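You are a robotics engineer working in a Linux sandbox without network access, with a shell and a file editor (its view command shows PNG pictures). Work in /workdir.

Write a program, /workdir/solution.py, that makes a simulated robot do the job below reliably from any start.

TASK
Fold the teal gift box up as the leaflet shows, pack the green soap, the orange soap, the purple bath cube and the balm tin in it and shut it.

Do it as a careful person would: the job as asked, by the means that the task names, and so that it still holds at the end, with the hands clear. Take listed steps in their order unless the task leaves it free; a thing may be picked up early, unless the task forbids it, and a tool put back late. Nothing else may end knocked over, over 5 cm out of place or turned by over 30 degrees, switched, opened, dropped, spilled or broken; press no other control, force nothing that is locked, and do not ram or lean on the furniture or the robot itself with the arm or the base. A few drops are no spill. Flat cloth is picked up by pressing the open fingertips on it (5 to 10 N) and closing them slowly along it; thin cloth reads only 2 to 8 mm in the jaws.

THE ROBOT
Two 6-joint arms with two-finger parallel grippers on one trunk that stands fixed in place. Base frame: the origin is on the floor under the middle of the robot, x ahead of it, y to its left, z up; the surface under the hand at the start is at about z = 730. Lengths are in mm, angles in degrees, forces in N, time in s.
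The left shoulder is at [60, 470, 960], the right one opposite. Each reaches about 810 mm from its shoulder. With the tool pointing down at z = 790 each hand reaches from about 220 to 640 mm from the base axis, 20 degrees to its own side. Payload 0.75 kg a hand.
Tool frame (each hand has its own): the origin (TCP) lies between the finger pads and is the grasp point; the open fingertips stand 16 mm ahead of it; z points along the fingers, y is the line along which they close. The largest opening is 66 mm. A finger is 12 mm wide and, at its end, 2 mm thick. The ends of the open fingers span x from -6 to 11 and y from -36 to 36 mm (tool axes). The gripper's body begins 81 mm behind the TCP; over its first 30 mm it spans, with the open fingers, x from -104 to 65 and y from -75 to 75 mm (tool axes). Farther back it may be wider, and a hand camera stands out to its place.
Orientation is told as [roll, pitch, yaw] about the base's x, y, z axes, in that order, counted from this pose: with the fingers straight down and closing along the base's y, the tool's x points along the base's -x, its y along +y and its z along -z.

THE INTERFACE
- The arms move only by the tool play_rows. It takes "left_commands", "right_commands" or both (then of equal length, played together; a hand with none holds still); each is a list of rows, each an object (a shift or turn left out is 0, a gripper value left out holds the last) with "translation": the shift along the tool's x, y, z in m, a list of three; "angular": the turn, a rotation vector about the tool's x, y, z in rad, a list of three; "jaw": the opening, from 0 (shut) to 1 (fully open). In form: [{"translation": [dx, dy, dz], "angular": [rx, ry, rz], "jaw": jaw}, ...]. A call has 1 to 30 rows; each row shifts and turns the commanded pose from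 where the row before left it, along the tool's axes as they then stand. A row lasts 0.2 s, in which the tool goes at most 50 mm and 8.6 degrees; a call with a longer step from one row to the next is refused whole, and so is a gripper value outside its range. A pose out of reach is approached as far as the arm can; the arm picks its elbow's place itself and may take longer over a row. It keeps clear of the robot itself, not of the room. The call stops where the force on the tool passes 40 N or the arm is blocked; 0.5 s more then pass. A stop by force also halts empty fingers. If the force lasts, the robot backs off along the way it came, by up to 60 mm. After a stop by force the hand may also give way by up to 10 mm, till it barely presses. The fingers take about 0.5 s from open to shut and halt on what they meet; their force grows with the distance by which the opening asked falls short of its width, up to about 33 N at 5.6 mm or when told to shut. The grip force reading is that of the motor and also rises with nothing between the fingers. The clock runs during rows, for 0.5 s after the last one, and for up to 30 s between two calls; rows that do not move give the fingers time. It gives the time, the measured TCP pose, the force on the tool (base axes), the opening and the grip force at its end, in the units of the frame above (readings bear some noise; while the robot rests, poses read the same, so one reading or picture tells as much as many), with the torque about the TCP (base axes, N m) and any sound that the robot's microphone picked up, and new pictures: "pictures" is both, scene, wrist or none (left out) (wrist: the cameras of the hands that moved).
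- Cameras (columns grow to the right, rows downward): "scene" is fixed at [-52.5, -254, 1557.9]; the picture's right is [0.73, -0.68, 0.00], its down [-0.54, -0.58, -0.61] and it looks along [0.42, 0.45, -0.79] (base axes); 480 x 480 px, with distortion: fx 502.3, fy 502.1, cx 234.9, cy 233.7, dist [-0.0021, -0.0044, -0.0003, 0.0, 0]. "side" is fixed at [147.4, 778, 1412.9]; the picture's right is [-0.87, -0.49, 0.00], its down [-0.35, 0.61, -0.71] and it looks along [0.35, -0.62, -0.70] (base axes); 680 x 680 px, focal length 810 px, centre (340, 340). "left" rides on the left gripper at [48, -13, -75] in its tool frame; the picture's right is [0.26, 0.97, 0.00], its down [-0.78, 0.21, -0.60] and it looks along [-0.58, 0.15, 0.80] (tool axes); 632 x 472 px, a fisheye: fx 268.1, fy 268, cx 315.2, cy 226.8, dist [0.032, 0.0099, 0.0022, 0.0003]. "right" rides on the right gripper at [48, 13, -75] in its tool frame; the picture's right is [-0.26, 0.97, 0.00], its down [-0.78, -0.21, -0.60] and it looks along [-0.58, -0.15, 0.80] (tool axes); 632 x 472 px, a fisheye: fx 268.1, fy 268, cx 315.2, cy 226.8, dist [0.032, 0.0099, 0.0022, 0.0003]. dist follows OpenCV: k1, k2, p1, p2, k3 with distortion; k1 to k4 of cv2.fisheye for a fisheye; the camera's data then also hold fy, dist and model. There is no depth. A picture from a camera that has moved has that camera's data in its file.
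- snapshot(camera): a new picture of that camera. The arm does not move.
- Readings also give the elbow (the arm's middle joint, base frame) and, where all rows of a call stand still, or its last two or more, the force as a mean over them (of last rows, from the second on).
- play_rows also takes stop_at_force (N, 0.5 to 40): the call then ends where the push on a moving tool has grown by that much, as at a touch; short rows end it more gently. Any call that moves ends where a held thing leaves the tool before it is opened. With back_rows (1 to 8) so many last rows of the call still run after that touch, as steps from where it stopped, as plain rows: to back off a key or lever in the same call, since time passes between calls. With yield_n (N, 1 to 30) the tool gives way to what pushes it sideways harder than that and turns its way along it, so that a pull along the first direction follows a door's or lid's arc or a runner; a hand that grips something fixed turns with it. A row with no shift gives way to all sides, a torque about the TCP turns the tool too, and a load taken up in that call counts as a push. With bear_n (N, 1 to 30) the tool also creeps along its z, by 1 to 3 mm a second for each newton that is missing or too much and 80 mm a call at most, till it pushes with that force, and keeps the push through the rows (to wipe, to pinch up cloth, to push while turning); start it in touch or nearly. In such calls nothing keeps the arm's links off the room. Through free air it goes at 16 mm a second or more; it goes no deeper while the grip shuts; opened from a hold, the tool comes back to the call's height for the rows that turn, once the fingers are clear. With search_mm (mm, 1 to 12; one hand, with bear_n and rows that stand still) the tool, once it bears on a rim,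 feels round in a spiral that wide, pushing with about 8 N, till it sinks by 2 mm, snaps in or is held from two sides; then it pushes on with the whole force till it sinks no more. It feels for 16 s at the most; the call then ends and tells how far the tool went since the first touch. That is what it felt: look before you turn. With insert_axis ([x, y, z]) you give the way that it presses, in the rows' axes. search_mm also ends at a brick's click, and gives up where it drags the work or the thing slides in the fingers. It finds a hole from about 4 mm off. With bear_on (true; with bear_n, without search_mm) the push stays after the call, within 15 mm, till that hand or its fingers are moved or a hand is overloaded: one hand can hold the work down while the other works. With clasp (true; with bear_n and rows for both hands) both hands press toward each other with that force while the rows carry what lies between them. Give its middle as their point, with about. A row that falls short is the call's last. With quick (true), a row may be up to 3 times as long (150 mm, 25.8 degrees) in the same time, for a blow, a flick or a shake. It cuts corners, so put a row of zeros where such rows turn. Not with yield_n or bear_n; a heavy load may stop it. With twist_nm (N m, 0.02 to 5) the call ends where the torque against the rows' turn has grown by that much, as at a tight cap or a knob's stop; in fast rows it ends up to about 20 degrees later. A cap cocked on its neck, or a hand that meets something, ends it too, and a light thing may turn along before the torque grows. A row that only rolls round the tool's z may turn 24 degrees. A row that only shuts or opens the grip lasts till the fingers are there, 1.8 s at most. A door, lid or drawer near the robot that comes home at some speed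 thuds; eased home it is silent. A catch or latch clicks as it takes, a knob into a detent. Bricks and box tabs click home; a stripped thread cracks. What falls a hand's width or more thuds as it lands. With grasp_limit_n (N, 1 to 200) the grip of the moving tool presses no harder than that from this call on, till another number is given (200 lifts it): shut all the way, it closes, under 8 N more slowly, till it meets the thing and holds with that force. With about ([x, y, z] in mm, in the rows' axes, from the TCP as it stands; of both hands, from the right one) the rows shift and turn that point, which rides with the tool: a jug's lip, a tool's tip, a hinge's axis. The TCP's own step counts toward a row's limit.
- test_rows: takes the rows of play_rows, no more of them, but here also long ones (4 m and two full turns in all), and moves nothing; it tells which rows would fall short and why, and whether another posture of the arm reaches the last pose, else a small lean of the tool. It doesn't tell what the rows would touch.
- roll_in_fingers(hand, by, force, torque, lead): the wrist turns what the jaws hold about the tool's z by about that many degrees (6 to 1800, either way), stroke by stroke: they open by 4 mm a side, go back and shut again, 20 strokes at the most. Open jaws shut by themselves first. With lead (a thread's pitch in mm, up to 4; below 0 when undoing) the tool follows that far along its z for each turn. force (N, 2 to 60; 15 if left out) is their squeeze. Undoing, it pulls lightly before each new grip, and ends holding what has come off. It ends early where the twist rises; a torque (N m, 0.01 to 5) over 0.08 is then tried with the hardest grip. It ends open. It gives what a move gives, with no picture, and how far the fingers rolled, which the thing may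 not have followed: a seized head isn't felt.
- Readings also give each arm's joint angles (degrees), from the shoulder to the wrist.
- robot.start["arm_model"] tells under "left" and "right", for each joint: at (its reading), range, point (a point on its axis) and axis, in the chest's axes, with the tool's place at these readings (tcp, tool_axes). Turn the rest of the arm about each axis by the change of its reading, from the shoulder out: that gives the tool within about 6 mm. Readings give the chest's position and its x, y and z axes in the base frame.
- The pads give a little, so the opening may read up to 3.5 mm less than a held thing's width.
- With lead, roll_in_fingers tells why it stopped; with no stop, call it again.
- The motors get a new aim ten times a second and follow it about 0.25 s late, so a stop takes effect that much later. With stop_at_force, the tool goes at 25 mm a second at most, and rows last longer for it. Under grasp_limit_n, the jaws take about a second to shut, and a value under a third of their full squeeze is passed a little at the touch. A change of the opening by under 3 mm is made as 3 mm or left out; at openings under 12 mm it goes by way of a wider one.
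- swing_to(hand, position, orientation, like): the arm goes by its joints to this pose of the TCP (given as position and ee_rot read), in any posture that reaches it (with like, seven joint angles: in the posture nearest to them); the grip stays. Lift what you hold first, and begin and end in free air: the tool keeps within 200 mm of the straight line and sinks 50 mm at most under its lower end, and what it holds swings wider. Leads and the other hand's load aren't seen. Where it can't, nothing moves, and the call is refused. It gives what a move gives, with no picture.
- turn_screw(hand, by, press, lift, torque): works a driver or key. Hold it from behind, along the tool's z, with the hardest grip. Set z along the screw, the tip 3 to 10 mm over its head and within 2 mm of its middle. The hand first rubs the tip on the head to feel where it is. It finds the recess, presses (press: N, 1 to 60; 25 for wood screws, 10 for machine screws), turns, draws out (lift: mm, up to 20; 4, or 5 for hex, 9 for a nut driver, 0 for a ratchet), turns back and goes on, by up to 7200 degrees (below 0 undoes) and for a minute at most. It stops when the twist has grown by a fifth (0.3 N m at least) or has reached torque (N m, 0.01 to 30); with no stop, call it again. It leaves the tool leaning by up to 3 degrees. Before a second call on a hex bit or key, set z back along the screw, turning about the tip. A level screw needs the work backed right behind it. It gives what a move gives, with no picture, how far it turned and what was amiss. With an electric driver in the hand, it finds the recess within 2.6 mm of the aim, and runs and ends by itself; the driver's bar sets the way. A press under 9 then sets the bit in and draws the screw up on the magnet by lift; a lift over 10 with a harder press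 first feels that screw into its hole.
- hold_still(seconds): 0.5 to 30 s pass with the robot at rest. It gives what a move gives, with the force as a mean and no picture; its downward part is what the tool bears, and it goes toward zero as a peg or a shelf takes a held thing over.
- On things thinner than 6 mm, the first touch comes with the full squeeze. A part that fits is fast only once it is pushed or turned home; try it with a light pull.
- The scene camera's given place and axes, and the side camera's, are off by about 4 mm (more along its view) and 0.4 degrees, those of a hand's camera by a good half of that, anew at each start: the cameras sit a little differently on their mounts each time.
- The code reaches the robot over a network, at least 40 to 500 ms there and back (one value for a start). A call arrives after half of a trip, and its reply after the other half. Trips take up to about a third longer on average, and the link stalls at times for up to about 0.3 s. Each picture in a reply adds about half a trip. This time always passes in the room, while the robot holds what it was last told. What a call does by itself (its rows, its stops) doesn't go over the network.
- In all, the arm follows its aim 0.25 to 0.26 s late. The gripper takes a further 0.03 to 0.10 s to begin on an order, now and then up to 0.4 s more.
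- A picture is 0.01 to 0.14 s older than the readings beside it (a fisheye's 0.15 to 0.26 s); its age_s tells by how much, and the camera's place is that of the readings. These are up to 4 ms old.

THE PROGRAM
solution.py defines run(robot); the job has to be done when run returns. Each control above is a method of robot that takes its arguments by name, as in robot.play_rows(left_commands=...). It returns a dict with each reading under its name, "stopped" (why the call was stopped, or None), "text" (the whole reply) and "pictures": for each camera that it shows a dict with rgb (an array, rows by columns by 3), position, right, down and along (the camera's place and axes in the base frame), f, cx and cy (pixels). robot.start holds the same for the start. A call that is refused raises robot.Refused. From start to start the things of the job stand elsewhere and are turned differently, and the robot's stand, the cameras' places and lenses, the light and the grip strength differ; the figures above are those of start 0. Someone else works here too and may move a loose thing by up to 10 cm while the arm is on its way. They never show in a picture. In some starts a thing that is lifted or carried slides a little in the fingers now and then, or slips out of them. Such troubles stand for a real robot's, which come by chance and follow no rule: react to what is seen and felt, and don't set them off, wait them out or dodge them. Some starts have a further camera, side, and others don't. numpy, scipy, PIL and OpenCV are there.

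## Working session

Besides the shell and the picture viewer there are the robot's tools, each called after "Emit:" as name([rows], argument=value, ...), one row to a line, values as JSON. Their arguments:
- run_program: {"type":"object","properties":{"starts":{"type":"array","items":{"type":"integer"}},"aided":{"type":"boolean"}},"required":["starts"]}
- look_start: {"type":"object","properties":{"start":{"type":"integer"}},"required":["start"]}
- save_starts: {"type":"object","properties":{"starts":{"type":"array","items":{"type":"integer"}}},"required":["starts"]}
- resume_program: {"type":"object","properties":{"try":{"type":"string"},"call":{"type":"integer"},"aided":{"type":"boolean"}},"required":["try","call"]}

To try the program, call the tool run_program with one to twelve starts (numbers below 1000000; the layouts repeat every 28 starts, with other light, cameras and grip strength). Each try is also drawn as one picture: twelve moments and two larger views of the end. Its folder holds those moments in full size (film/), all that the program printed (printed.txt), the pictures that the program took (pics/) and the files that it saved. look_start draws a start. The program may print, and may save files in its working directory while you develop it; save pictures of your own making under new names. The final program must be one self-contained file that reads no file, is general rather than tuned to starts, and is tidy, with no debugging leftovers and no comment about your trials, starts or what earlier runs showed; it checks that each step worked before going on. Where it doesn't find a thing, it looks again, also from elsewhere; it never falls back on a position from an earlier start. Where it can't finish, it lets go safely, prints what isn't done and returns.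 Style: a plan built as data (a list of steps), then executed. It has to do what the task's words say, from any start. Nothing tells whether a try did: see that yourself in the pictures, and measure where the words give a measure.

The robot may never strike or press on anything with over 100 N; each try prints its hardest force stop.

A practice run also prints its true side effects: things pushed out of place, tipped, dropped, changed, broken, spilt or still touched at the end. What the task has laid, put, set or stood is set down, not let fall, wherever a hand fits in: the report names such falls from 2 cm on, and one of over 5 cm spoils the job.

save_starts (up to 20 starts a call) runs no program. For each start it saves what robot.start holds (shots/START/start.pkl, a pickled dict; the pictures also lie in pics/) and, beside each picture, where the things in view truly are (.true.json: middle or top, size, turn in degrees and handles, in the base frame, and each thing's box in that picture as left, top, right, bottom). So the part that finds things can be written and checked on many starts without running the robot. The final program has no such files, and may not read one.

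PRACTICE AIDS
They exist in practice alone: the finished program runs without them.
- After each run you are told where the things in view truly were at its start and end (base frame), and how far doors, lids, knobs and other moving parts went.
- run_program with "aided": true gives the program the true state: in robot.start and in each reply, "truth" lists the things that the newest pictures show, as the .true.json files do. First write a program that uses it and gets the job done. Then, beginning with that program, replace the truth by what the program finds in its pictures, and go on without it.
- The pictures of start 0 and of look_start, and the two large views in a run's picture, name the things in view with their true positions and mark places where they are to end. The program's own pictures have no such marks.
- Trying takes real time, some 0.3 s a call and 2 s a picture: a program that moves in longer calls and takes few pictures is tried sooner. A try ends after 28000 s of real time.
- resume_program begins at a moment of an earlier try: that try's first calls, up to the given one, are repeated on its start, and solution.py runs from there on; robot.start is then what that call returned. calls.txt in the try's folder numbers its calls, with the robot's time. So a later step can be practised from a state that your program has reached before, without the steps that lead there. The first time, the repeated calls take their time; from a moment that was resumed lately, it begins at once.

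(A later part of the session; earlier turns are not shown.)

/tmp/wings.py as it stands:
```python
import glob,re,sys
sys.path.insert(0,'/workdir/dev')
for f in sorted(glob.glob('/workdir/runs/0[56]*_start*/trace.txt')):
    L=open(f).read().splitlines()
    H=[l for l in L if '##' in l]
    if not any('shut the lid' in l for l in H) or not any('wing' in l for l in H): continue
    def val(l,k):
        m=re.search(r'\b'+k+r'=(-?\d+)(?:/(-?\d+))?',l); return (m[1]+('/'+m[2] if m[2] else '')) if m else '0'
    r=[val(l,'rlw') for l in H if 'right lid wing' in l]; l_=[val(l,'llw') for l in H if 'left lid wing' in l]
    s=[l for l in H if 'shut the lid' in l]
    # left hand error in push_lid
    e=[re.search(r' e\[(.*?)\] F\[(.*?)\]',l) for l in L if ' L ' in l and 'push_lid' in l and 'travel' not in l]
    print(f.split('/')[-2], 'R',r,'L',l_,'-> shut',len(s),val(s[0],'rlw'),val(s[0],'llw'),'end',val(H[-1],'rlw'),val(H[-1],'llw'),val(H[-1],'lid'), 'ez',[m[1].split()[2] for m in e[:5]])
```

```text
truly, parts that move: teal gift box left front ear turns from 90 (shut) to 0 (open) degrees: -0 at the start, -7.6 to 150.2 on the way, 89.6 at the end; teal gift box left side turns from 90 (shut) to 0 (open) degrees: -0 at the start, -0 to 144.5 on the way, 90 at the end; teal gift box inner wall turns from 90 (shut) to 0 (open) degrees: 0 at the start, 0 to 142 on the way, 84.9 at the end; teal gift box wall top turns from 90 (shut) to 0 (open) degrees: -0 at the start, -1.8 to 95.8 on the way, 94.4 at the end; teal gift box front wall turns from 90 (shut) to 0 (open) degrees: -0 at the start, -1.8 to 90.6 on the way, 89.5 at the end; teal gift box left back ear turns from 90 (shut) to 0 (open) degrees: 0 at the start, -7.9 to 150.4 on the way, 89.5 at the end; teal gift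 box back wall turns from 90 (shut) to 0 (open) degrees: -0 at the start, -1.6 to 90.5 on the way, 87.8 at the end; teal gift box left lid wing turns from 90 (shut) to 0 (open) degrees: 0 at the start, 0 to 154.8 on the way, 90.2 at the end
stand up the left lid wing: the jaws didn't shut on the card
stand up the lid flap: the jaws didn't shut on the card
pack the purple bath cube: the purple bath cube isn't where it was
The box is folded, packed and shut.

start 74: the program ran to its end; ended at 1429 s after 684 calls; force stops 0; side effects: none; picture: runs/069_start74/film.png
truly, at the start (base frame, mm): teal gift box middle [340.0, 207.0, 731.0], turned -58.0 degrees; green soap middle [436.0, -104.0, 747.0], turned -112.0 degrees; teal gift box inside top [341.0, 208.0, 732.0], turned -58.0 degrees; orange soap middle [322.0, -144.0, 747.0], turned -119.0 degrees; purple bath cube middle [398.0, -181.0, 747.0], turned -110.0 degrees; balm tin middle [361.0, -67.0, 747.0], turned -116.0 degrees; teal gift box right side middle [403.0, 107.0, 731.0], turned to -0.0 degrees (shut 90.0, open 0.0); teal gift box right back ear middle [475.0, 154.0, 731.0], turned to 0.0 degrees (shut 90.0, open 0.0); teal gift box right front ear middle [330.0, 61.0, 731.0], turned to -0.0 degrees (shut 90.0, open 0.0); teal gift box back wall middle [413.0, 254.0, 731.0], turned to -0.0 degrees (shut 90.0, open 0.0); teal gift box front wall middle [267.0, 161.0, 731.0], turned to -0.0 degrees (shut 90.0, open 0.0); teal gift box wall top middle [242.0, 145.0, 731.0], turned to -0.0 degrees (shut 90.0, open 0.0); bamboo soap board middle [379.0, -124.0, 734.0], turned -116.0 degrees; teal gift box right lid wing middle [543.0, 209.0, 731.0], turned to 0.0 degrees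 (shut 90.0, open 0.0); teal gift box inner wall middle [217.0, 129.0, 731.0], turned to -0.0 degrees (shut 90.0, open 0.0); teal gift box lid middle [483.0, 298.0, 731.0], turned to -0.0 degrees (shut 90.0, open 0.0)
truly, at the end (base frame, mm): teal gift box middle [338.0, 187.0, 731.0], turned 0.0 degrees; green soap middle [308.0, 171.0, 741.0], turned -88.0 degrees; teal gift box inside top [338.0, 188.0, 732.0], turned 0.0 degrees; orange soap middle [367.0, 169.0, 741.0], turned 90.0 degrees; purple bath cube middle [311.0, 221.0, 741.0], turned -180.0 degrees; balm tin middle [368.0, 217.0, 741.0], turned 33.0 degrees; teal gift box left lid wing middle [250.0, 189.0, 764.0], turned to 90.8 degrees (shut 90.0, open 0.0); teal gift box wall top middle [338.0, 129.0, 785.0], turned to 95.1 degrees (shut 90.0, open 0.0); teal gift box lid middle [338.0, 193.0, 784.0], turned to 93.0 degrees (shut 90.0, open 0.0); teal gift box left front ear middle [276.0, 129.0, 758.0], turned to 89.6 degrees (shut 90.0, open 0.0); teal gift box left side middle [246.0, 186.0, 758.0], turned to 89.8 degrees (shut 90.0, open 0.0); teal gift box lid flap middle [338.0, 136.0, 760.0], turned to 86.8 degrees (shut 90.0, open 0.0); teal gift box inner wall middle [338.0, 132.0, 758.0], turned to 84.1 degrees (shut 90.0, open 0.0); teal gift box front wall middle [338.0, 127.0, 758.0], turned to 89.5 degrees (shut 90.0, open 0.0); teal gift box left back ear middle [275.0, 244.0, 758.0], turned to 89.5 degrees (shut 90.0, open 0.0); teal gift box back wall middle [337.0, 248.0, 758.0], turned to 87.8 degrees (shut 90.0, open 0.0)
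truly, parts that move: teal gift box right side turns from 90 (shut) to 0 (open) degrees: -0 at the start, -0 to 145 on the way, 90.1 at the end; teal gift box right back ear turns from 90 (shut) to 0 (open) degrees: 0 at the start, -8.9 to 151 on the way, 89.5 at the end; teal gift box right front ear turns from 90 (shut) to 0 (open) degrees: -0 at the start, -8.6 to 147.8 on the way, 89.6 at the end; teal gift box back wall turns from 90 (shut) to 0 (open) degrees: -0 at the start, -2.6 to 87.8 on the way, 87.8 at the end; teal gift box front wall turns from 90 (shut) to 0 (open) degrees: -0 at the start, -2.4 to 90.5 on the way, 89.5 at the end; teal gift box wall top turns from 90 (shut) to 0 (open) degrees: -0 at the start, -2.3 to 96.8 on the way, 95.1 at the end; teal gift box right lid wing turns from 90 (shut) to 0 (open) degrees: 0 at the start, 0 to 161.7 on the way, 90.2 at the end; teal gift box inner wall turns from 90 (shut) to 0 (open) degrees: -0 at the start, -0 to 137.3 on the way, 84.1 at the end
stand up the lid flap: the jaws didn't shut on the card
The box is folded, packed and shut.

start 76: the program ran to its end; ended at 1580 s after 771 calls; force stops 0; side effects: none; picture: runs/069_start76/film.png
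truly, at the start (base frame, mm): teal gift box middle [446.0, 228.0, 731.0], turned -37.0 degrees; green soap middle [346.0, -216.0, 747.0], turned 156.0 degrees; teal gift box inside top [447.0, 229.0, 732.0], turned -37.0 degrees; orange soap middle [309.0, -102.0, 747.0], turned 149.0 degrees; purple bath cube middle [270.0, -176.0, 747.0], turned 158.0 degrees; balm tin middle [385.0, -142.0, 747.0], turned 152.0 degrees; teal gift box inner wall middle [358.0, 113.0, 731.0], turned to 0.0 degrees (shut 90.0, open 0.0); teal gift box wall top middle [375.0, 136.0, 731.0], turned to 0.0 degrees (shut 90.0, open 0.0); teal gift box front wall middle [393.0, 159.0, 731.0], turned to -0.0 degrees (shut 90.0, open 0.0); teal gift box left front ear middle [300.0, 231.0, 731.0], turned to -0.0 degrees (shut 90.0, open 0.0); bamboo soap board middle [328.0, -159.0, 734.0], turned 152.0 degrees; teal gift box left side middle [352.0, 300.0, 731.0], turned to -0.0 degrees (shut 90.0, open 0.0); teal gift box right front ear middle [487.0, 88.0, 731.0], turned to -0.0 degrees (shut 90.0, open 0.0); teal gift box right side middle [540.0, 156.0, 731.0], turned to -0.0 degrees (shut 90.0, open 0.0); teal gift box back wall middle [499.0, 297.0, 731.0], turned to -0.0 degrees (shut 90.0, open 0.0); teal gift box left back ear middle [405.0, 368.0, 731.0], turned to 0.0 degrees (shut 90.0, open 0.0)
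truly, at the end (base frame, mm): teal gift box middle [335.0, 185.0, 731.0], turned 1.0 degrees; green soap middle [303.0, 166.0, 741.0], turned 90.0 degrees; teal gift box inside top [335.0, 186.0, 732.0], turned 1.0 degrees; orange soap middle [366.0, 178.0, 741.0], turned -89.0 degrees; purple bath cube middle [304.0, 222.0, 741.0], turned 2.0 degrees; balm tin middle [366.0, 221.0, 741.0], turned -147.0 degrees; teal gift box wall top middle [336.0, 127.0, 785.0], turned to 93.2 degrees (shut 90.0, open 0.0); teal gift box left lid wing middle [249.0, 186.0, 763.0], turned to 93.4 degrees (shut 90.0, open 0.0); teal gift box left front ear middle [275.0, 126.0, 758.0], turned to 89.6 degrees (shut 90.0, open 0.0); teal gift box left side middle [244.0, 183.0, 758.0], turned to 89.6 degrees (shut 90.0, open 0.0); teal gift box lid middle [335.0, 191.0, 783.0], turned to 94.5 degrees (shut 90.0, open 0.0); teal gift box inner wall middle [336.0, 130.0, 758.0], turned to 86.0 degrees (shut 90.0, open 0.0); teal gift box lid flap middle [336.0, 134.0, 757.0], turned to 85.4 degrees (shut 90.0, open 0.0); teal gift box front wall middle [336.0, 125.0, 758.0], turned to 89.5 degrees (shut 90.0, open 0.0); teal gift box left back ear middle [272.0, 241.0, 758.0], turned to 89.5 degrees (shut 90.0, open 0.0); teal gift box back wall middle [334.0, 246.0, 758.0], turned to 87.9 degrees (shut 90.0, open 0.0)
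truly, parts that move: teal gift box inner wall turns from 90 (shut) to 0 (open) degrees: 0 at the start, 0 to 135.3 on the way, 86 at the end; teal gift box wall top turns from 90 (shut) to 0 (open) degrees: 0 at the start, -2.5 to 94.6 on the way, 93.2 at the end; teal gift box front wall turns from 90 (shut) to 0 (open) degrees: -0 at the start, -1.1 to 90.5 on the way, 89.5 at the end; teal gift box left front ear turns from 90 (shut) to 0 (open) degrees: -0 at the start, -6.7 to 150.9 on the way, 89.6 at the end; teal gift box left side turns from 90 (shut) to 0 (open) degrees: -0 at the start, -0 to 144 on the way, 89.6 at the end; teal gift box right front ear turns from 90 (shut) to 0 (open) degrees: -0 at the start, -7.4 to 150 on the way, 89.6 at the end; teal gift box right side turns from 90 (shut) to 0 (open) degrees: -0 at the start, -0 to 144.4 on the way, 89.6 at the end; teal gift box back wall turns from 90 (shut) to 0 (open) degrees: -0 at the start, -2.2 to 90.5 on the way, 87.9 at the end
pack the orange soap: the orange soap isn't in the jaws
The box is folded, packed and shut.

start 77: the program ran to its end; ended at 1313 s after 645 calls; force stops 0; side effects: none; picture: runs/069_start77/film.png
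truly, at the start (base frame, mm): teal gift box middle [449.0, 206.0, 731.0], turned -23.0 degrees; green soap middle [346.0, -134.0, 747.0], turned 20.0 degrees; teal gift box inside top [450.0, 207.0, 732.0], turned -23.0 degrees; orange soap middle [453.0, -191.0, 747.0], turned 13.0 degrees; purple bath cube middle [429.0, -110.0, 747.0], turned 22.0 degrees; balm tin middle [370.0, -215.0, 747.0], turned 16.0 degrees; bamboo soap board middle [400.0, -162.0, 734.0], turned 16.0 degrees; teal gift box left front ear middle [307.0, 172.0, 731.0], turned to -0.0 degrees (shut 90.0, open 0.0); teal gift box wall top middle [404.0, 99.0, 731.0], turned to 0.0 degrees (shut 90.0, open 0.0); teal gift box front wall middle [416.0, 126.0, 731.0], turned to -0.0 degrees (shut 90.0, open 0.0); teal gift box inner wall middle [393.0, 72.0, 731.0], turned to 0.0 degrees (shut 90.0, open 0.0); teal gift box left side middle [340.0, 252.0, 731.0], turned to -0.0 degrees (shut 90.0, open 0.0); teal gift box left back ear middle [374.0, 331.0, 731.0], turned to 0.0 degrees (shut 90.0, open 0.0); teal gift box right front ear middle [524.0, 80.0, 731.0], turned to -0.0 degrees (shut 90.0, open 0.0); teal gift box back wall middle [483.0, 286.0, 731.0], turned to -0.0 degrees (shut 90.0, open 0.0); teal gift box right side middle [558.0, 160.0, 731.0], turned to -0.0 degrees (shut 90.0, open 0.0)
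truly, at the end (base frame, mm): teal gift box middle [342.0, 180.0, 731.0], turned -1.0 degrees; green soap middle [313.0, 164.0, 741.0], turned 88.0 degrees; teal gift box inside top [342.0, 181.0, 732.0], turned -1.0 degrees; orange soap middle [371.0, 169.0, 741.0], turned -92.0 degrees; purple bath cube middle [312.0, 216.0, 741.0], turned -2.0 degrees; balm tin middle [371.0, 217.0, 741.0], turned 76.0 degrees; teal gift box wall top middle [341.0, 122.0, 785.0], turned to 91.9 degrees (shut 90.0, open 0.0); teal gift box left lid wing middle [256.0, 184.0, 763.0], turned to 94.4 degrees (shut 90.0, open 0.0); teal gift box left front ear middle [280.0, 123.0, 758.0], turned to 89.6 degrees (shut 90.0, open 0.0); teal gift box lid middle [342.0, 185.0, 783.0], turned to 93.8 degrees (shut 90.0, open 0.0); teal gift box left side middle [251.0, 181.0, 758.0], turned to 89.7 degrees (shut 90.0, open 0.0); teal gift box lid flap middle [342.0, 128.0, 759.0], turned to 86.1 degrees (shut 90.0, open 0.0); teal gift box inner wall middle [341.0, 125.0, 758.0], turned to 87.3 degrees (shut 90.0, open 0.0); teal gift box front wall middle [341.0, 120.0, 758.0], turned to 89.5 degrees (shut 90.0, open 0.0); teal gift box left back ear middle [281.0, 238.0, 758.0], turned to 89.5 degrees (shut 90.0, open 0.0); teal gift box back wall middle [343.0, 240.0, 758.0], turned to 87.9 degrees (shut 90.0, open 0.0)
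truly, parts that move: teal gift box left front ear turns from 90 (shut) to 0 (open) degrees: -0 at the start, -11.2 to 148.3 on the way, 89.6 at the end; teal gift box wall top turns from 90 (shut) to 0 (open) degrees: 0 at the start, -2.6 to 93.5 on the way, 91.9 at the end; teal gift box front wall turns from 90 (shut) to 0 (open) degrees: -0 at the start, -2.7 to 90.6 on the way, 89.5 at the end; teal gift box inner wall turns from 90 (shut) to 0 (open) degrees: 0 at the start, 0 to 141 on the way, 87.3 at the end; teal gift box left side turns from 90 (shut) to 0 (open) degrees: -0 at the start, -0 to 146.3 on the way, 89.7 at the end; teal gift box left back ear turns from 90 (shut) to 0 (open) degrees: 0 at the start, -11.5 to 150.4 on the way, 89.5 at the end; teal gift box right front ear turns from 90 (shut) to 0 (open) degrees: -0 at the start, -12.6 to 145.2 on the way, 89.6 at the end; teal gift box back wall turns from 90 (shut) to 0 (open) degrees: -0 at the start, -2.2 to 90.5 on the way, 87.9 at the end
pack the balm tin: the balm tin isn't in the jaws
The box is folded, packed and shut.

start 78: the program ran to its end; ended at 1547 s after 719 calls; force stops 0; side effects: none; picture: runs/069_start78/film.png
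truly, at the start (base frame, mm): teal gift box middle [337.0, 117.0, 731.0], turned -84.0 degrees; green soap middle [249.0, -166.0, 748.0], turned 73.0 degrees; teal gift box inside top [338.0, 117.0, 732.0], turned -84.0 degrees; orange soap middle [359.0, -117.0, 748.0], turned 66.0 degrees; purple bath cube middle [281.0, -86.0, 749.0], turned 75.0 degrees; balm tin middle [328.0, -197.0, 747.0], turned 69.0 degrees; teal gift box back wall middle [423.0, 126.0, 731.0], turned to -0.0 degrees (shut 90.0, open 0.0); teal gift box lid middle [506.0, 135.0, 731.0], turned to -0.0 degrees (shut 90.0, open 0.0); teal gift box right back ear middle [435.0, 9.0, 731.0], turned to 0.0 degrees (shut 90.0, open 0.0); teal gift box left back ear middle [410.0, 243.0, 731.0], turned to -0.0 degrees (shut 90.0, open 0.0); teal gift box right side middle [350.0, 0.0, 731.0], turned to -0.2 degrees (shut 90.0, open 0.0); teal gift box left side middle [324.0, 234.0, 731.0], turned to -0.0 degrees (shut 90.0, open 0.0); teal gift box front wall middle [251.0, 108.0, 731.0], turned to 0.0 degrees (shut 90.0, open 0.0); teal gift box right lid wing middle [520.0, 29.0, 731.0], turned to 0.0 degrees (shut 90.0, open 0.0); teal gift box left lid wing middle [497.0, 243.0, 731.0], turned to 0.0 degrees (shut 90.0, open 0.0); teal gift box wall top middle [222.0, 104.0, 731.0], turned to 0.0 degrees (shut 90.0, open 0.0)
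truly, at the end (base frame, mm): teal gift box middle [341.0, 179.0, 731.0], turned 1.0 degrees; teal gift box inside top [341.0, 180.0, 732.0], turned 1.0 degrees; purple bath cube middle [309.0, 215.0, 741.0], turned -89.0 degrees; teal gift box wall top middle [342.0, 121.0, 785.0], turned to 90.8 degrees (shut 90.0, open 0.0); teal gift box left lid wing middle [254.0, 181.0, 763.0], turned to 93.6 degrees (shut 90.0, open 0.0); teal gift box left front ear middle [280.0, 121.0, 758.0], turned to 89.6 degrees (shut 90.0, open 0.0); teal gift box lid middle [341.0, 184.0, 783.0], turned to 94.1 degrees (shut 90.0, open 0.0); teal gift box left side middle [250.0, 178.0, 758.0], turned to 89.6 degrees (shut 90.0, open 0.0); teal gift box lid flap middle [341.0, 128.0, 758.0], turned to 85.8 degrees (shut 90.0, open 0.0); teal gift box inner wall middle [341.0, 124.0, 758.0], turned to 88.4 degrees (shut 90.0, open 0.0); teal gift box front wall middle [342.0, 119.0, 758.0], turned to 89.5 degrees (shut 90.0, open 0.0); teal gift box left back ear middle [278.0, 236.0, 758.0], turned to 89.5 degrees (shut 90.0, open 0.0); teal gift box back wall middle [340.0, 239.0, 758.0], turned to 87.9 degrees (shut 90.0, open 0.0); teal gift box right lid wing middle [428.0, 183.0, 763.0], turned to 90.4 degrees (shut 90.0, open 0.0); teal gift box right back ear middle [402.0, 237.0, 758.0], turned to 89.5 degrees (shut 90.0, open 0.0); teal gift box right side middle [432.0, 180.0, 758.0], turned to 89.6 degrees (shut 90.0, open 0.0)
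truly, parts that move: teal gift box back wall turns from 90 (shut) to 0 (open) degrees: -0 at the start, -2 to 90.4 on the way, 87.9 at the end; teal gift box lid turns from 90 (shut) to 0 (open) degrees: -0 at the start, -4.7 to 94.1 on the way, 94.1 at the end; teal gift box right back ear turns from 90 (shut) to 0 (open) degrees: 0 at the start, -12.7 to 150.2 on the way, 89.5 at the end; teal gift box left back ear turns from 90 (shut) to 0 (open) degrees: -0 at the start, -6.4 to 150.1 on the way, 89.5 at the end; teal gift box right side turns from 90 (shut) to 0 (open) degrees: -0.2 at the start, -0.2 to 146.9 on the way, 89.6 at the end; teal gift box left side turns from 90 (shut) to 0 (open) degrees: -0 at the start, -0 to 143.7 on the way, 89.6 at the end; teal gift box front wall turns from 90 (shut) to 0 (open) degrees: 0 at the start, -0.8 to 90.5 on the way, 89.5 at the end; teal gift box right lid wing turns from 90 (shut) to 0 (open) degrees: 0 at the start, 0 to 156.4 on the way, 90.4 at the end
roll the front wall over and lock it: the inner wall wasn't caught
pack the orange soap: the orange soap isn't where it was
The box is folded, packed and shut.

start 79: the program ran to its end; ended at 1410 s after 716 calls; force stops 0; side effects: none; picture: runs/069_start79/film.png
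truly, at the start (base frame, mm): teal gift box middle [371.0, 107.0, 731.0], turned -26.0 degrees; green soap middle [387.0, -264.0, 747.0], turned -167.0 degrees; teal gift box inside top [372.0, 108.0, 732.0], turned -26.0 degrees; orange soap middle [288.0, -195.0, 747.0], turned -174.0 degrees; purple bath cube middle [302.0, -278.0, 747.0], turned -165.0 degrees; balm tin middle [373.0, -181.0, 747.0], turned -171.0 degrees; teal gift box front wall middle [333.0, 29.0, 731.0], turned to -0.0 degrees (shut 90.0, open 0.0); teal gift box wall top middle [320.0, 2.0, 731.0], turned to 0.0 degrees (shut 90.0, open 0.0); teal gift box inner wall middle [308.0, -24.0, 731.0], turned to 0.0 degrees (shut 90.0, open 0.0); teal gift box left side middle [265.0, 159.0, 731.0], turned to -0.0 degrees (shut 90.0, open 0.0); teal gift box left front ear middle [228.0, 81.0, 731.0], turned to -0.0 degrees (shut 90.0, open 0.0); teal gift box back wall middle [410.0, 184.0, 731.0], turned to -0.0 degrees (shut 90.0, open 0.0); teal gift box right side middle [477.0, 55.0, 731.0], turned to -0.0 degrees (shut 90.0, open 0.0); teal gift box right front ear middle [439.0, -23.0, 731.0], turned to -0.0 degrees (shut 90.0, open 0.0); teal gift box left back ear middle [303.0, 236.0, 731.0], turned to 0.0 degrees (shut 90.0, open 0.0); teal gift box right back ear middle [515.0, 132.0, 731.0], turned to 0.0 degrees (shut 90.0, open 0.0)
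truly, at the end (base frame, mm): teal gift box middle [331.0, 190.0, 731.0], turned 0.0 degrees; green soap middle [302.0, 170.0, 741.0], turned 93.0 degrees; orange soap middle [364.0, 170.0, 741.0], turned 92.0 degrees; balm tin middle [363.0, 226.0, 741.0], turned 9.0 degrees; teal gift box wall top middle [331.0, 132.0, 785.0], turned to 91.3 degrees (shut 90.0, open 0.0); teal gift box lid middle [331.0, 196.0, 783.0], turned to 93.7 degrees (shut 90.0, open 0.0); teal gift box lid flap middle [331.0, 139.0, 759.0], turned to 86.1 degrees (shut 90.0, open 0.0); teal gift box front wall middle [331.0, 130.0, 758.0], turned to 89.5 degrees (shut 90.0, open 0.0); teal gift box left lid wing middle [244.0, 193.0, 763.0], turned to 91.8 degrees (shut 90.0, open 0.0); teal gift box left side middle [239.0, 190.0, 758.0], turned to 89.6 degrees (shut 90.0, open 0.0); teal gift box left back ear middle [268.0, 248.0, 758.0], turned to 89.5 degrees (shut 90.0, open 0.0); teal gift box back wall middle [331.0, 251.0, 758.0], turned to 87.8 degrees (shut 90.0, open 0.0); teal gift box right lid wing middle [418.0, 193.0, 763.0], turned to 91.7 degrees (shut 90.0, open 0.0); teal gift box right side middle [422.0, 190.0, 758.0], turned to 89.6 degrees (shut 90.0, open 0.0); teal gift box right back ear middle [393.0, 247.0, 758.0], turned to 89.5 degrees (shut 90.0, open 0.0); bamboo soap board middle [338.0, -229.0, 734.0], turned -171.0 degrees
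truly, parts that move: teal gift box front wall turns from 90 (shut) to 0 (open) degrees: -0 at the start, -3.1 to 90.5 on the way, 89.5 at the end; teal gift box wall top turns from 90 (shut) to 0 (open) degrees: 0 at the start, -2.2 to 92.6 on the way, 91.3 at the end; teal gift box inner wall turns from 90 (shut) to 0 (open) degrees: 0 at the start, 0 to 137.2 on the way, 88 at the end; teal gift box left side turns from 90 (shut) to 0 (open) degrees: -0 at the start, -0 to 145.4 on the way, 89.6 at the end; teal gift box left front ear turns from 90 (shut) to 0 (open) degrees: -0 at the start, -9.3 to 150.9 on the way, 89.6 at the end; teal gift box back wall turns from 90 (shut) to 0 (open) degrees: -0 at the start, -2.8 to 90.5 on the way, 87.8 at the end; teal gift box right side turns from 90 (shut) to 0 (open) degrees: -0 at the start, -0 to 145.9 on the way, 89.6 at the end; teal gift box right front ear turns from 90 (shut) to 0 (open) degrees: -0 at the start, -10.4 to 145.6 on the way, 89.6 at the end
The box is folded, packed and shut.

start 80: the program ran to its end; ended at 1873 s after 852 calls; force stops 0; side effects: none; picture: runs/069_start80/film.png
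truly, at the start (base frame, mm): teal gift box middle [494.0, 263.0, 731.0], turned -8.0 degrees; green soap middle [410.0, -122.0, 747.0], turned 88.0 degrees; teal gift box inside top [494.0, 264.0, 732.0], turned -8.0 degrees; orange soap middle [502.0, -45.0, 747.0], turned 81.0 degrees; purple bath cube middle [419.0, -36.0, 747.0], turned 90.0 degrees; balm tin middle [493.0, -130.0, 747.0], turned 84.0 degrees; bamboo soap board middle [456.0, -83.0, 734.0], turned 84.0 degrees; teal gift box left front ear middle [366.0, 193.0, 731.0], turned to -0.0 degrees (shut 90.0, open 0.0); teal gift box left side middle [377.0, 279.0, 731.0], turned to -0.0 degrees (shut 90.0, open 0.0); teal gift box front wall middle [483.0, 177.0, 731.0], turned to -0.0 degrees (shut 90.0, open 0.0); teal gift box wall top middle [479.0, 148.0, 731.0], turned to 0.0 degrees (shut 90.0, open 0.0); teal gift box inner wall middle [475.0, 119.0, 731.0], turned to 0.0 degrees (shut 90.0, open 0.0); teal gift box left back ear middle [389.0, 364.0, 731.0], turned to 0.0 degrees (shut 90.0, open 0.0); teal gift box back wall middle [506.0, 349.0, 731.0], turned to -0.0 degrees (shut 90.0, open 0.0); teal gift box right front ear middle [599.0, 161.0, 731.0], turned to -0.0 degrees (shut 90.0, open 0.0); teal gift box right side middle [611.0, 247.0, 731.0], turned to -0.0 degrees (shut 90.0, open 0.0)
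truly, at the end (base frame, mm): teal gift box middle [338.0, 181.0, 731.0], turned 0.0 degrees; teal gift box inside top [338.0, 182.0, 732.0], turned 0.0 degrees; orange soap middle [369.0, 161.0, 741.0], turned 89.0 degrees; purple bath cube middle [307.0, 216.0, 741.0], turned -90.0 degrees; balm tin middle [367.0, 219.0, 741.0], turned -8.0 degrees; teal gift box left lid wing middle [251.0, 184.0, 764.0], turned to 92.0 degrees (shut 90.0, open 0.0); teal gift box wall top middle [338.0, 124.0, 785.0], turned to 92.6 degrees (shut 90.0, open 0.0); teal gift box lid middle [338.0, 187.0, 784.0], turned to 93.5 degrees (shut 90.0, open 0.0); teal gift box left front ear middle [276.0, 124.0, 758.0], turned to 89.6 degrees (shut 90.0, open 0.0); teal gift box left side middle [247.0, 181.0, 758.0], turned to 89.8 degrees (shut 90.0, open 0.0); teal gift box lid flap middle [338.0, 130.0, 759.0], turned to 86.4 degrees (shut 90.0, open 0.0); teal gift box inner wall middle [338.0, 126.0, 758.0], turned to 86.7 degrees (shut 90.0, open 0.0); teal gift box front wall middle [338.0, 121.0, 758.0], turned to 89.5 degrees (shut 90.0, open 0.0); teal gift box left back ear middle [275.0, 239.0, 758.0], turned to 89.5 degrees (shut 90.0, open 0.0); teal gift box back wall middle [338.0, 242.0, 758.0], turned to 87.8 degrees (shut 90.0, open 0.0); teal gift box right back ear middle [400.0, 238.0, 758.0], turned to 89.5 degrees (shut 90.0, open 0.0)
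truly, parts that move: teal gift box left front ear turns from 90 (shut) to 0 (open) degrees: -0 at the start, -7.8 to 150.2 on the way, 89.6 at the end; teal gift box left side turns from 90 (shut) to 0 (open) degrees: -0 at the start, -0 to 144.6 on the way, 89.8 at the end; teal gift box front wall turns from 90 (shut) to 0 (open) degrees: -0 at the start, -3.9 to 90.5 on the way, 89.5 at the end; teal gift box wall top turns from 90 (shut) to 0 (open) degrees: 0 at the start, -74.2 to 93.9 on the way, 92.6 at the end; teal gift box inner wall turns from 90 (shut) to 0 (open) degrees: 0 at the start, 0 to 142.5 on the way, 86.7 at the end; teal gift box left back ear turns from 90 (shut) to 0 (open) degrees: 0 at the start, -8 to 152 on the way, 89.5 at the end; teal gift box back wall turns from 90 (shut) to 0 (open) degrees: -0 at the start, -2 to 90.5 on the way, 87.8 at the end; teal gift box right front ear turns from 90 (shut) to 0 (open) degrees: -0 at the start, -11.2 to 147 on the way, 89.6 at the end
roll the front wall over and lock it: the right hand is held off its place
roll the front wall over and lock it: the right hand is held off its place
stand up the right lid wing: a pose is out of the left arm's reach
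stand up the left lid wing: the jaws didn't shut on the card
The box is folded, packed and shut.

start 81: the program ran to its end; ended at 409 s after 174 calls; force stops 0; side effects: none; picture: runs/069_start81/film.png
truly, at the start (base frame, mm): teal gift box middle [442.0, 369.0, 731.0], turned -10.0 degrees; green soap middle [360.0, -48.0, 747.0], turned 67.0 degrees; teal gift box inside top [442.0, 370.0, 732.0], turned -10.0 degrees; orange soap middle [473.0, -10.0, 747.0], turned 60.0 degrees; purple bath cube middle [399.0, 28.0, 747.0], turned 69.0 degrees; balm tin middle [434.0, -86.0, 747.0], turned 63.0 degrees; bamboo soap board middle [417.0, -29.0, 734.0], turned 63.0 degrees; teal gift box inner wall middle [417.0, 226.0, 731.0], turned to 0.0 degrees (shut 90.0, open 0.0); teal gift box left front ear middle [311.0, 304.0, 731.0], turned to -0.0 degrees (shut 90.0, open 0.0); teal gift box wall top middle [422.0, 255.0, 731.0], turned to -0.0 degrees (shut 90.0, open 0.0); teal gift box front wall middle [427.0, 284.0, 731.0], turned to -0.0 degrees (shut 90.0, open 0.0); teal gift box left side middle [325.0, 390.0, 731.0], turned to -0.0 degrees (shut 90.0, open 0.0); teal gift box right front ear middle [543.0, 263.0, 731.0], turned to -0.0 degrees (shut 90.0, open 0.0); teal gift box left back ear middle [341.0, 474.0, 731.0], turned to 0.0 degrees (shut 90.0, open 0.0); teal gift box right side middle [558.0, 349.0, 731.0], turned to -0.0 degrees (shut 90.0, open 0.0); teal gift box back wall middle [457.0, 454.0, 731.0], turned to -0.0 degrees (shut 90.0, open 0.0)
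truly, at the end (base frame, mm): teal gift box middle [381.0, 281.0, 731.0], turned 2.0 degrees; green soap middle [360.0, -48.0, 747.0], turned 67.0 degrees; teal gift box inside top [381.0, 282.0, 732.0], turned 2.0 degrees; orange soap middle [473.0, -10.0, 747.0], turned 60.0 degrees; purple bath cube middle [399.0, 28.0, 747.0], turned 69.0 degrees; balm tin middle [434.0, -86.0, 747.0], turned 63.0 degrees; teal gift box left back ear middle [314.0, 336.0, 760.0], turned to 88.5 degrees (shut 90.0, open 0.0); teal gift box back wall middle [377.0, 368.0, 731.0], turned to -0.1 degrees (shut 90.0, open 0.0); teal gift box right back ear middle [444.0, 342.0, 761.0], turned to 88.0 degrees (shut 90.0, open 0.0); teal gift box left side middle [287.0, 277.0, 758.0], turned to 84.5 degrees (shut 90.0, open 0.0); teal gift box lid middle [374.0, 450.0, 731.0], turned to 0.0 degrees (shut 90.0, open 0.0); teal gift box left lid wing middle [267.0, 449.0, 731.0], turned to 1.0 degrees (shut 90.0, open 0.0); teal gift box right side middle [475.0, 285.0, 758.0], turned to 83.9 degrees (shut 90.0, open 0.0); teal gift box lid flap middle [371.0, 529.0, 731.0], turned to 0.1 degrees (shut 90.0, open 0.0); teal gift box right front ear middle [448.0, 225.0, 761.0], turned to 87.6 degrees (shut 90.0, open 0.0); teal gift box right lid wing middle [481.0, 458.0, 731.0], turned to 0.6 degrees (shut 90.0, open 0.0)
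truly, parts that move: teal gift box inner wall turns from 90 (shut) to 0 (open) degrees: 0 at the start, 0 to 0.3 on the way, 0.1 at the end; teal gift box left front ear turns from 90 (shut) to 0 (open) degrees: -0 at the start, -11 to 1.3 on the way, -1 at the end; teal gift box wall top turns from 90 (shut) to 0 (open) degrees: -0 at the start, -0.2 to 0.4 on the way, -0.1 at the end; teal gift box front wall turns from 90 (shut) to 0 (open) degrees: -0 at the start, -0.5 to 1 on the way, 0 at the end; teal gift box left side turns from 90 (shut) to 0 (open) degrees: -0 at the start, -0 to 146.2 on the way, 84.5 at the end; teal gift box right front ear turns from 90 (shut) to 0 (open) degrees: -0 at the start, -11.9 to 149.1 on the way, 87.6 at the end; teal gift box left back ear turns from 90 (shut) to 0 (open) degrees: 0 at the start, -11.2 to 150.6 on the way, 88.5 at the end; teal gift box right side turns from 90 (shut) to 0 (open) degrees: -0 at the start, -0 to 146.6 on the way, 83.9 at the end
turn in the last ear: the work is out of the right arm's reach
turn in the last ear: the work is out of the right arm's reach
turn in the last ear: the work is out of the right arm's reach
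turn in the last ear: the work is out of the right arm's reach
Not done: turn in the last ear; roll the front wall over and lock it; stand up the right lid wing; stand up the left lid wing; stand up the lid flap; raise the back wall; pack the balm tin; pack the purple bath cube; pack the orange soap; pack the green soap; look the packing over; see that the balm tin lies well; see that the purple bath cube lies well; see that the orange soap lies well; see that the green soap lies well; shut the lid

start 82: the program ran to its end; ended at 1418 s after 736 calls; force stops 0; side effects: none; picture: runs/069_start82/film.png
truly, at the start (base frame, mm): teal gift box middle [381.0, 109.0, 731.0], turned -23.0 degrees; green soap middle [463.0, -233.0, 747.0], turned 170.0 degrees; teal gift box inside top [381.0, 110.0, 732.0], turned -23.0 degrees; orange soap middle [399.0, -131.0, 747.0], turned 163.0 degrees; purple bath cube middle [379.0, -213.0, 747.0], turned 172.0 degrees; balm tin middle [483.0, -152.0, 747.0], turned 166.0 degrees; teal gift box front wall middle [347.0, 29.0, 731.0], turned to -0.0 degrees (shut 90.0, open 0.0); teal gift box wall top middle [335.0, 2.0, 731.0], turned to 0.0 degrees (shut 90.0, open 0.0); teal gift box inner wall middle [324.0, -24.0, 731.0], turned to 0.0 degrees (shut 90.0, open 0.0); bamboo soap board middle [431.0, -182.0, 734.0], turned 166.0 degrees; teal gift box right front ear middle [455.0, -17.0, 731.0], turned to -0.0 degrees (shut 90.0, open 0.0); teal gift box left front ear middle [238.0, 76.0, 731.0], turned to -0.0 degrees (shut 90.0, open 0.0); teal gift box right side middle [489.0, 63.0, 731.0], turned to -0.0 degrees (shut 90.0, open 0.0); teal gift box left side middle [272.0, 155.0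, 731.0], turned to -0.0 degrees (shut 90.0, open 0.0); teal gift box back wall middle [415.0, 189.0, 731.0], turned to -0.0 degrees (shut 90.0, open 0.0); teal gift box right back ear middle [523.0, 142.0, 731.0], turned to 0.0 degrees (shut 90.0, open 0.0)
truly, at the end (base frame, mm): teal gift box middle [342.0, 180.0, 731.0], turned 0.0 degrees; green soap middle [314.0, 171.0, 741.0], turned 91.0 degrees; teal gift box inside top [342.0, 182.0, 732.0], turned 0.0 degrees; orange soap middle [375.0, 163.0, 741.0], turned 91.0 degrees; purple bath cube middle [312.0, 217.0, 741.0], turned 89.0 degrees; balm tin middle [372.0, 216.0, 741.0], turned -134.0 degrees; teal gift box left lid wing middle [255.0, 183.0, 764.0], turned to 89.7 degrees (shut 90.0, open 0.0); teal gift box wall top middle [342.0, 123.0, 785.0], turned to 90.1 degrees (shut 90.0, open 0.0); teal gift box left front ear middle [281.0, 123.0, 758.0], turned to 89.6 degrees (shut 90.0, open 0.0); teal gift box lid middle [342.0, 186.0, 784.0], turned to 93.1 degrees (shut 90.0, open 0.0); teal gift box left side middle [251.0, 180.0, 758.0], turned to 89.6 degrees (shut 90.0, open 0.0); teal gift box lid flap middle [342.0, 129.0, 760.0], turned to 86.8 degrees (shut 90.0, open 0.0); teal gift box inner wall middle [342.0, 126.0, 758.0], turned to 89.2 degrees (shut 90.0, open 0.0); teal gift box front wall middle [342.0, 121.0, 758.0], turned to 89.5 degrees (shut 90.0, open 0.0); teal gift box left back ear middle [280.0, 238.0, 758.0], turned to 89.5 degrees (shut 90.0, open 0.0); teal gift box back wall middle [342.0, 241.0, 758.0], turned to 87.8 degrees (shut 90.0, open 0.0)
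truly, parts that move: teal gift box front wall turns from 90 (shut) to 0 (open) degrees: -0 at the start, -6.3 to 90.5 on the way, 89.5 at the end; teal gift box wall top turns from 90 (shut) to 0 (open) degrees: 0 at the start, -2.5 to 91.4 on the way, 90.1 at the end; teal gift box inner wall turns from 90 (shut) to 0 (open) degrees: 0 at the start, 0 to 137.5 on the way, 89.2 at the end; teal gift box right front ear turns from 90 (shut) to 0 (open) degrees: -0 at the start, -8.3 to 146 on the way, 89.6 at the end; teal gift box left front ear turns from 90 (shut) to 0 (open) degrees: -0 at the start, -10.5 to 150 on the way, 89.6 at the end; teal gift box right side turns from 90 (shut) to 0 (open) degrees: -0 at the start, -0 to 144.8 on the way, 89.6 at the end; teal gift box left side turns from 90 (shut) to 0 (open) degrees: -0 at the start, -0 to 146 on the way, 89.6 at the end; teal gift box back wall turns from 90 (shut) to 0 (open) degrees: -0 at the start, -2.4 to 90.2 on the way, 87.8 at the end
The box is folded, packed and shut.

start 83: the program ran to its end; ended at 1319 s after 655 calls; force stops 0; side effects: none; picture: runs/069_start83/film.png
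truly, at the start (base frame, mm): teal gift box middle [478.0, 65.0, 731.0], turned -26.0 degrees; green soap middle [369.0, -301.0, 747.0], turned 91.0 degrees; teal gift box inside top [478.0, 66.0, 732.0], turned -26.0 degrees; orange soap middle [457.0, -219.0, 747.0], turned 84.0 degrees; purple bath cube middle [373.0, -215.0, 747.0], turned 93.0 degrees; balm tin middle [453.0, -305.0, 747.0], turned 87.0 degrees; bamboo soap board middle [413.0, -260.0, 734.0], turned 87.0 degrees; teal gift box left front ear middle [334.0, 38.0, 731.0], turned to -0.0 degrees (shut 90.0, open 0.0); teal gift box inner wall middle [415.0, -65.0, 731.0], turned to 0.0 degrees (shut 90.0, open 0.0); teal gift box wall top middle [428.0, -39.0, 731.0], turned to 0.0 degrees (shut 90.0, open 0.0); teal gift box left side middle [371.0, 116.0, 731.0], turned to -0.0 degrees (shut 90.0, open 0.0); teal gift box front wall middle [441.0, -13.0, 731.0], turned to -0.0 degrees (shut 90.0, open 0.0); teal gift box left back ear middle [409.0, 194.0, 731.0], turned to 0.0 degrees (shut 90.0, open 0.0); teal gift box right front ear middle [547.0, -63.0, 731.0], turned to -0.0 degrees (shut 90.0, open 0.0); teal gift box back wall middle [515.0, 144.0, 731.0], turned to -0.0 degrees (shut 90.0, open 0.0); teal gift box right side middle [585.0, 14.0, 731.0], turned to -0.0 degrees (shut 90.0, open 0.0)
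truly, at the end (base frame, mm): teal gift box middle [337.0, 189.0, 731.0], turned 1.0 degrees; green soap middle [309.0, 172.0, 741.0], turned -89.0 degrees; teal gift box inside top [337.0, 190.0, 732.0], turned 1.0 degrees; purple bath cube middle [309.0, 225.0, 741.0], turned 4.0 degrees; teal gift box wall top middle [338.0, 131.0, 785.0], turned to 89.5 degrees (shut 90.0, open 0.0); teal gift box left lid wing middle [249.0, 190.0, 763.0], turned to 90.0 degrees (shut 90.0, open 0.0); teal gift box left front ear middle [276.0, 130.0, 758.0], turned to 89.6 degrees (shut 90.0, open 0.0); teal gift box lid middle [337.0, 195.0, 783.0], turned to 93.7 degrees (shut 90.0, open 0.0); teal gift box left side middle [246.0, 187.0, 758.0], turned to 89.6 degrees (shut 90.0, open 0.0); teal gift box lid flap middle [338.0, 138.0, 759.0], turned to 86.2 degrees (shut 90.0, open 0.0); teal gift box inner wall middle [338.0, 134.0, 758.0], turned to 89.8 degrees (shut 90.0, open 0.0); teal gift box front wall middle [338.0, 129.0, 758.0], turned to 89.5 degrees (shut 90.0, open 0.0); teal gift box left back ear middle [273.0, 245.0, 758.0], turned to 89.5 degrees (shut 90.0, open 0.0); teal gift box back wall middle [336.0, 250.0, 758.0], turned to 87.8 degrees (shut 90.0, open 0.0); teal gift box right lid wing middle [424.0, 194.0, 764.0], turned to 90.2 degrees (shut 90.0, open 0.0); teal gift box right side middle [428.0, 191.0, 758.0], turned to 89.7 degrees (shut 90.0, open 0.0)
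truly, parts that move: teal gift box left front ear turns from 90 (shut) to 0 (open) degrees: -0 at the start, -9.4 to 152 on the way, 89.6 at the end; teal gift box inner wall turns from 90 (shut) to 0 (open) degrees: 0 at the start, 0 to 134.9 on the way, 89.8 at the end; teal gift box wall top turns from 90 (shut) to 0 (open) degrees: 0 at the start, -2.3 to 90.8 on the way, 89.5 at the end; teal gift box left side turns from 90 (shut) to 0 (open) degrees: -0 at the start, -0 to 145.4 on the way, 89.6 at the end; teal gift box front wall turns from 90 (shut) to 0 (open) degrees: -0 at the start, -2.3 to 90.5 on the way, 89.5 at the end; teal gift box left back ear turns from 90 (shut) to 0 (open) degrees: 0 at the start, -9.7 to 152.1 on the way, 89.5 at the end; teal gift box right front ear turns from 90 (shut) to 0 (open) degrees: -0 at the start, -12 to 146.8 on the way, 89.6 at the end; teal gift box back wall turns from 90 (shut) to 0 (open) degrees: -0 at the start, -1.9 to 90.4 on the way, 87.8 at the end
pack the purple bath cube: the purple bath cube has slipped out
The box is folded, packed and shut.
```

```bash
cd /workdir; cp dev/final_067.py solution.py; python3 dev/tr.py 069_81 | cut -c1-200; python3 /tmp/wings.py | grep ^069 | cut -c1-200
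```

```text
0 ## find the blank | @0 0 0
10 ## lift a side | @438 353 -11
26 ## right side | rs=18 @436 354 -11
56 ## left side | rs=87 @413 273 -1
73 ## left side | ls=13 @413 269 -2
87 ## left side | ls=20 @419 269 -2
102 ## three ears | ls=86 @418 274 -2
116 look r acquaint_right:1316 0.91 @386 277 1 err[2. -2.9 0.5] MISS
118 look r acquaint_right:1316 0.92 @386 277 1 err[1.9 -2.6 0.4] MISS
162 ## the last ear | rfe=89 rbe=90/88 lbe=88 @381 277 2
162 FAILED Failed("the work is out of the right arm's reach") ['turn_ears:1505', 'easiest:842']
165 ## the last ear | @380 277 2
165 FAILED Failed("the work is out of the right arm's reach") ['turn_ears:1505', 'easiest:842']
168 ## the last ear | @381 277 2
168 FAILED Failed("the work is out of the right arm's reach") ['turn_ears:1505', 'easiest:842']
171 ## the last ear | @380 277 2
171 FAILED Failed("the work is out of the right arm's reach") ['turn_ears:1505', 'easiest:842']
174 ## end @381 277 2
069_start59 R ['0', '17', '87'] L ['0', '22', '87'] -> shut 1 90 93 end 90 93 92/93 ez ['0', '-1', '-1', '-1', '-3']
069_start66 R ['0', '17', '28', '88'] L ['0', '15', '17', '85'] -> shut 1 91 92 end 91 92 95 ez ['-2', '-1', '-1', '0', '-1']
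069_start73 R ['0', '18', '86'] L ['0', '23', '33', '85'] -> shut 1 92 92 end 92 92/90 90/94 ez ['-1', '-2', '-1', '-1', '-1']
069_start74 R ['0', '18', '87'] L ['0', '15', '29', '87/86'] -> shut 1 92 92 end 91 92 93 ez ['-1', '-1', '-1', '0', '-1']
069_start76 R ['0', '16', '27', '87'] L ['0', '16', '16', '23', '87'] -> shut 1 90 94 end 90 94 95 ez ['1', '0', '1', '1', '-1']
069_start77 R ['0', '22/24', '86'] L ['0', '18', '87'] -> shut 1 90 95 end 90 95 94 ez ['-1', '0', '0', '-1', '-2']
069_start78 R ['0', '18/20', '87'] L ['0', '15', '30', '86'] -> shut 1 90 96 end 90 96/94 92/94 ez ['-2', '-3', '-2', '0', '-3']
069_start79 R ['0', '19', '87'] L ['0', '16', '28', '87'] -> shut 1 92 93 end 91 93 91/94 ez ['-1', '-3', '-5', '-2', '-4']
069_start80 R ['0', '12', '24', '48', '84'] L ['0', '12', '19', '29', '85'] -> shut 1 91 94 end 91 94/92 93 ez ['-1', '0', '-2', '-1', '-2']
069_start82 R ['0', '14', '19/20', '86'] L ['0', '15', '24', '86'] -> shut 1 91 91 end 91 91/90 95/93 ez ['-1', '0', '-2', '-2', '-1']
069_start83 R ['0', '24', '86'] L ['0', '14', '30', '86'] -> shut 1 91 92 end 90 92/90 96/94 ez ['-1', '0', '-2', '-1', '-2']
```

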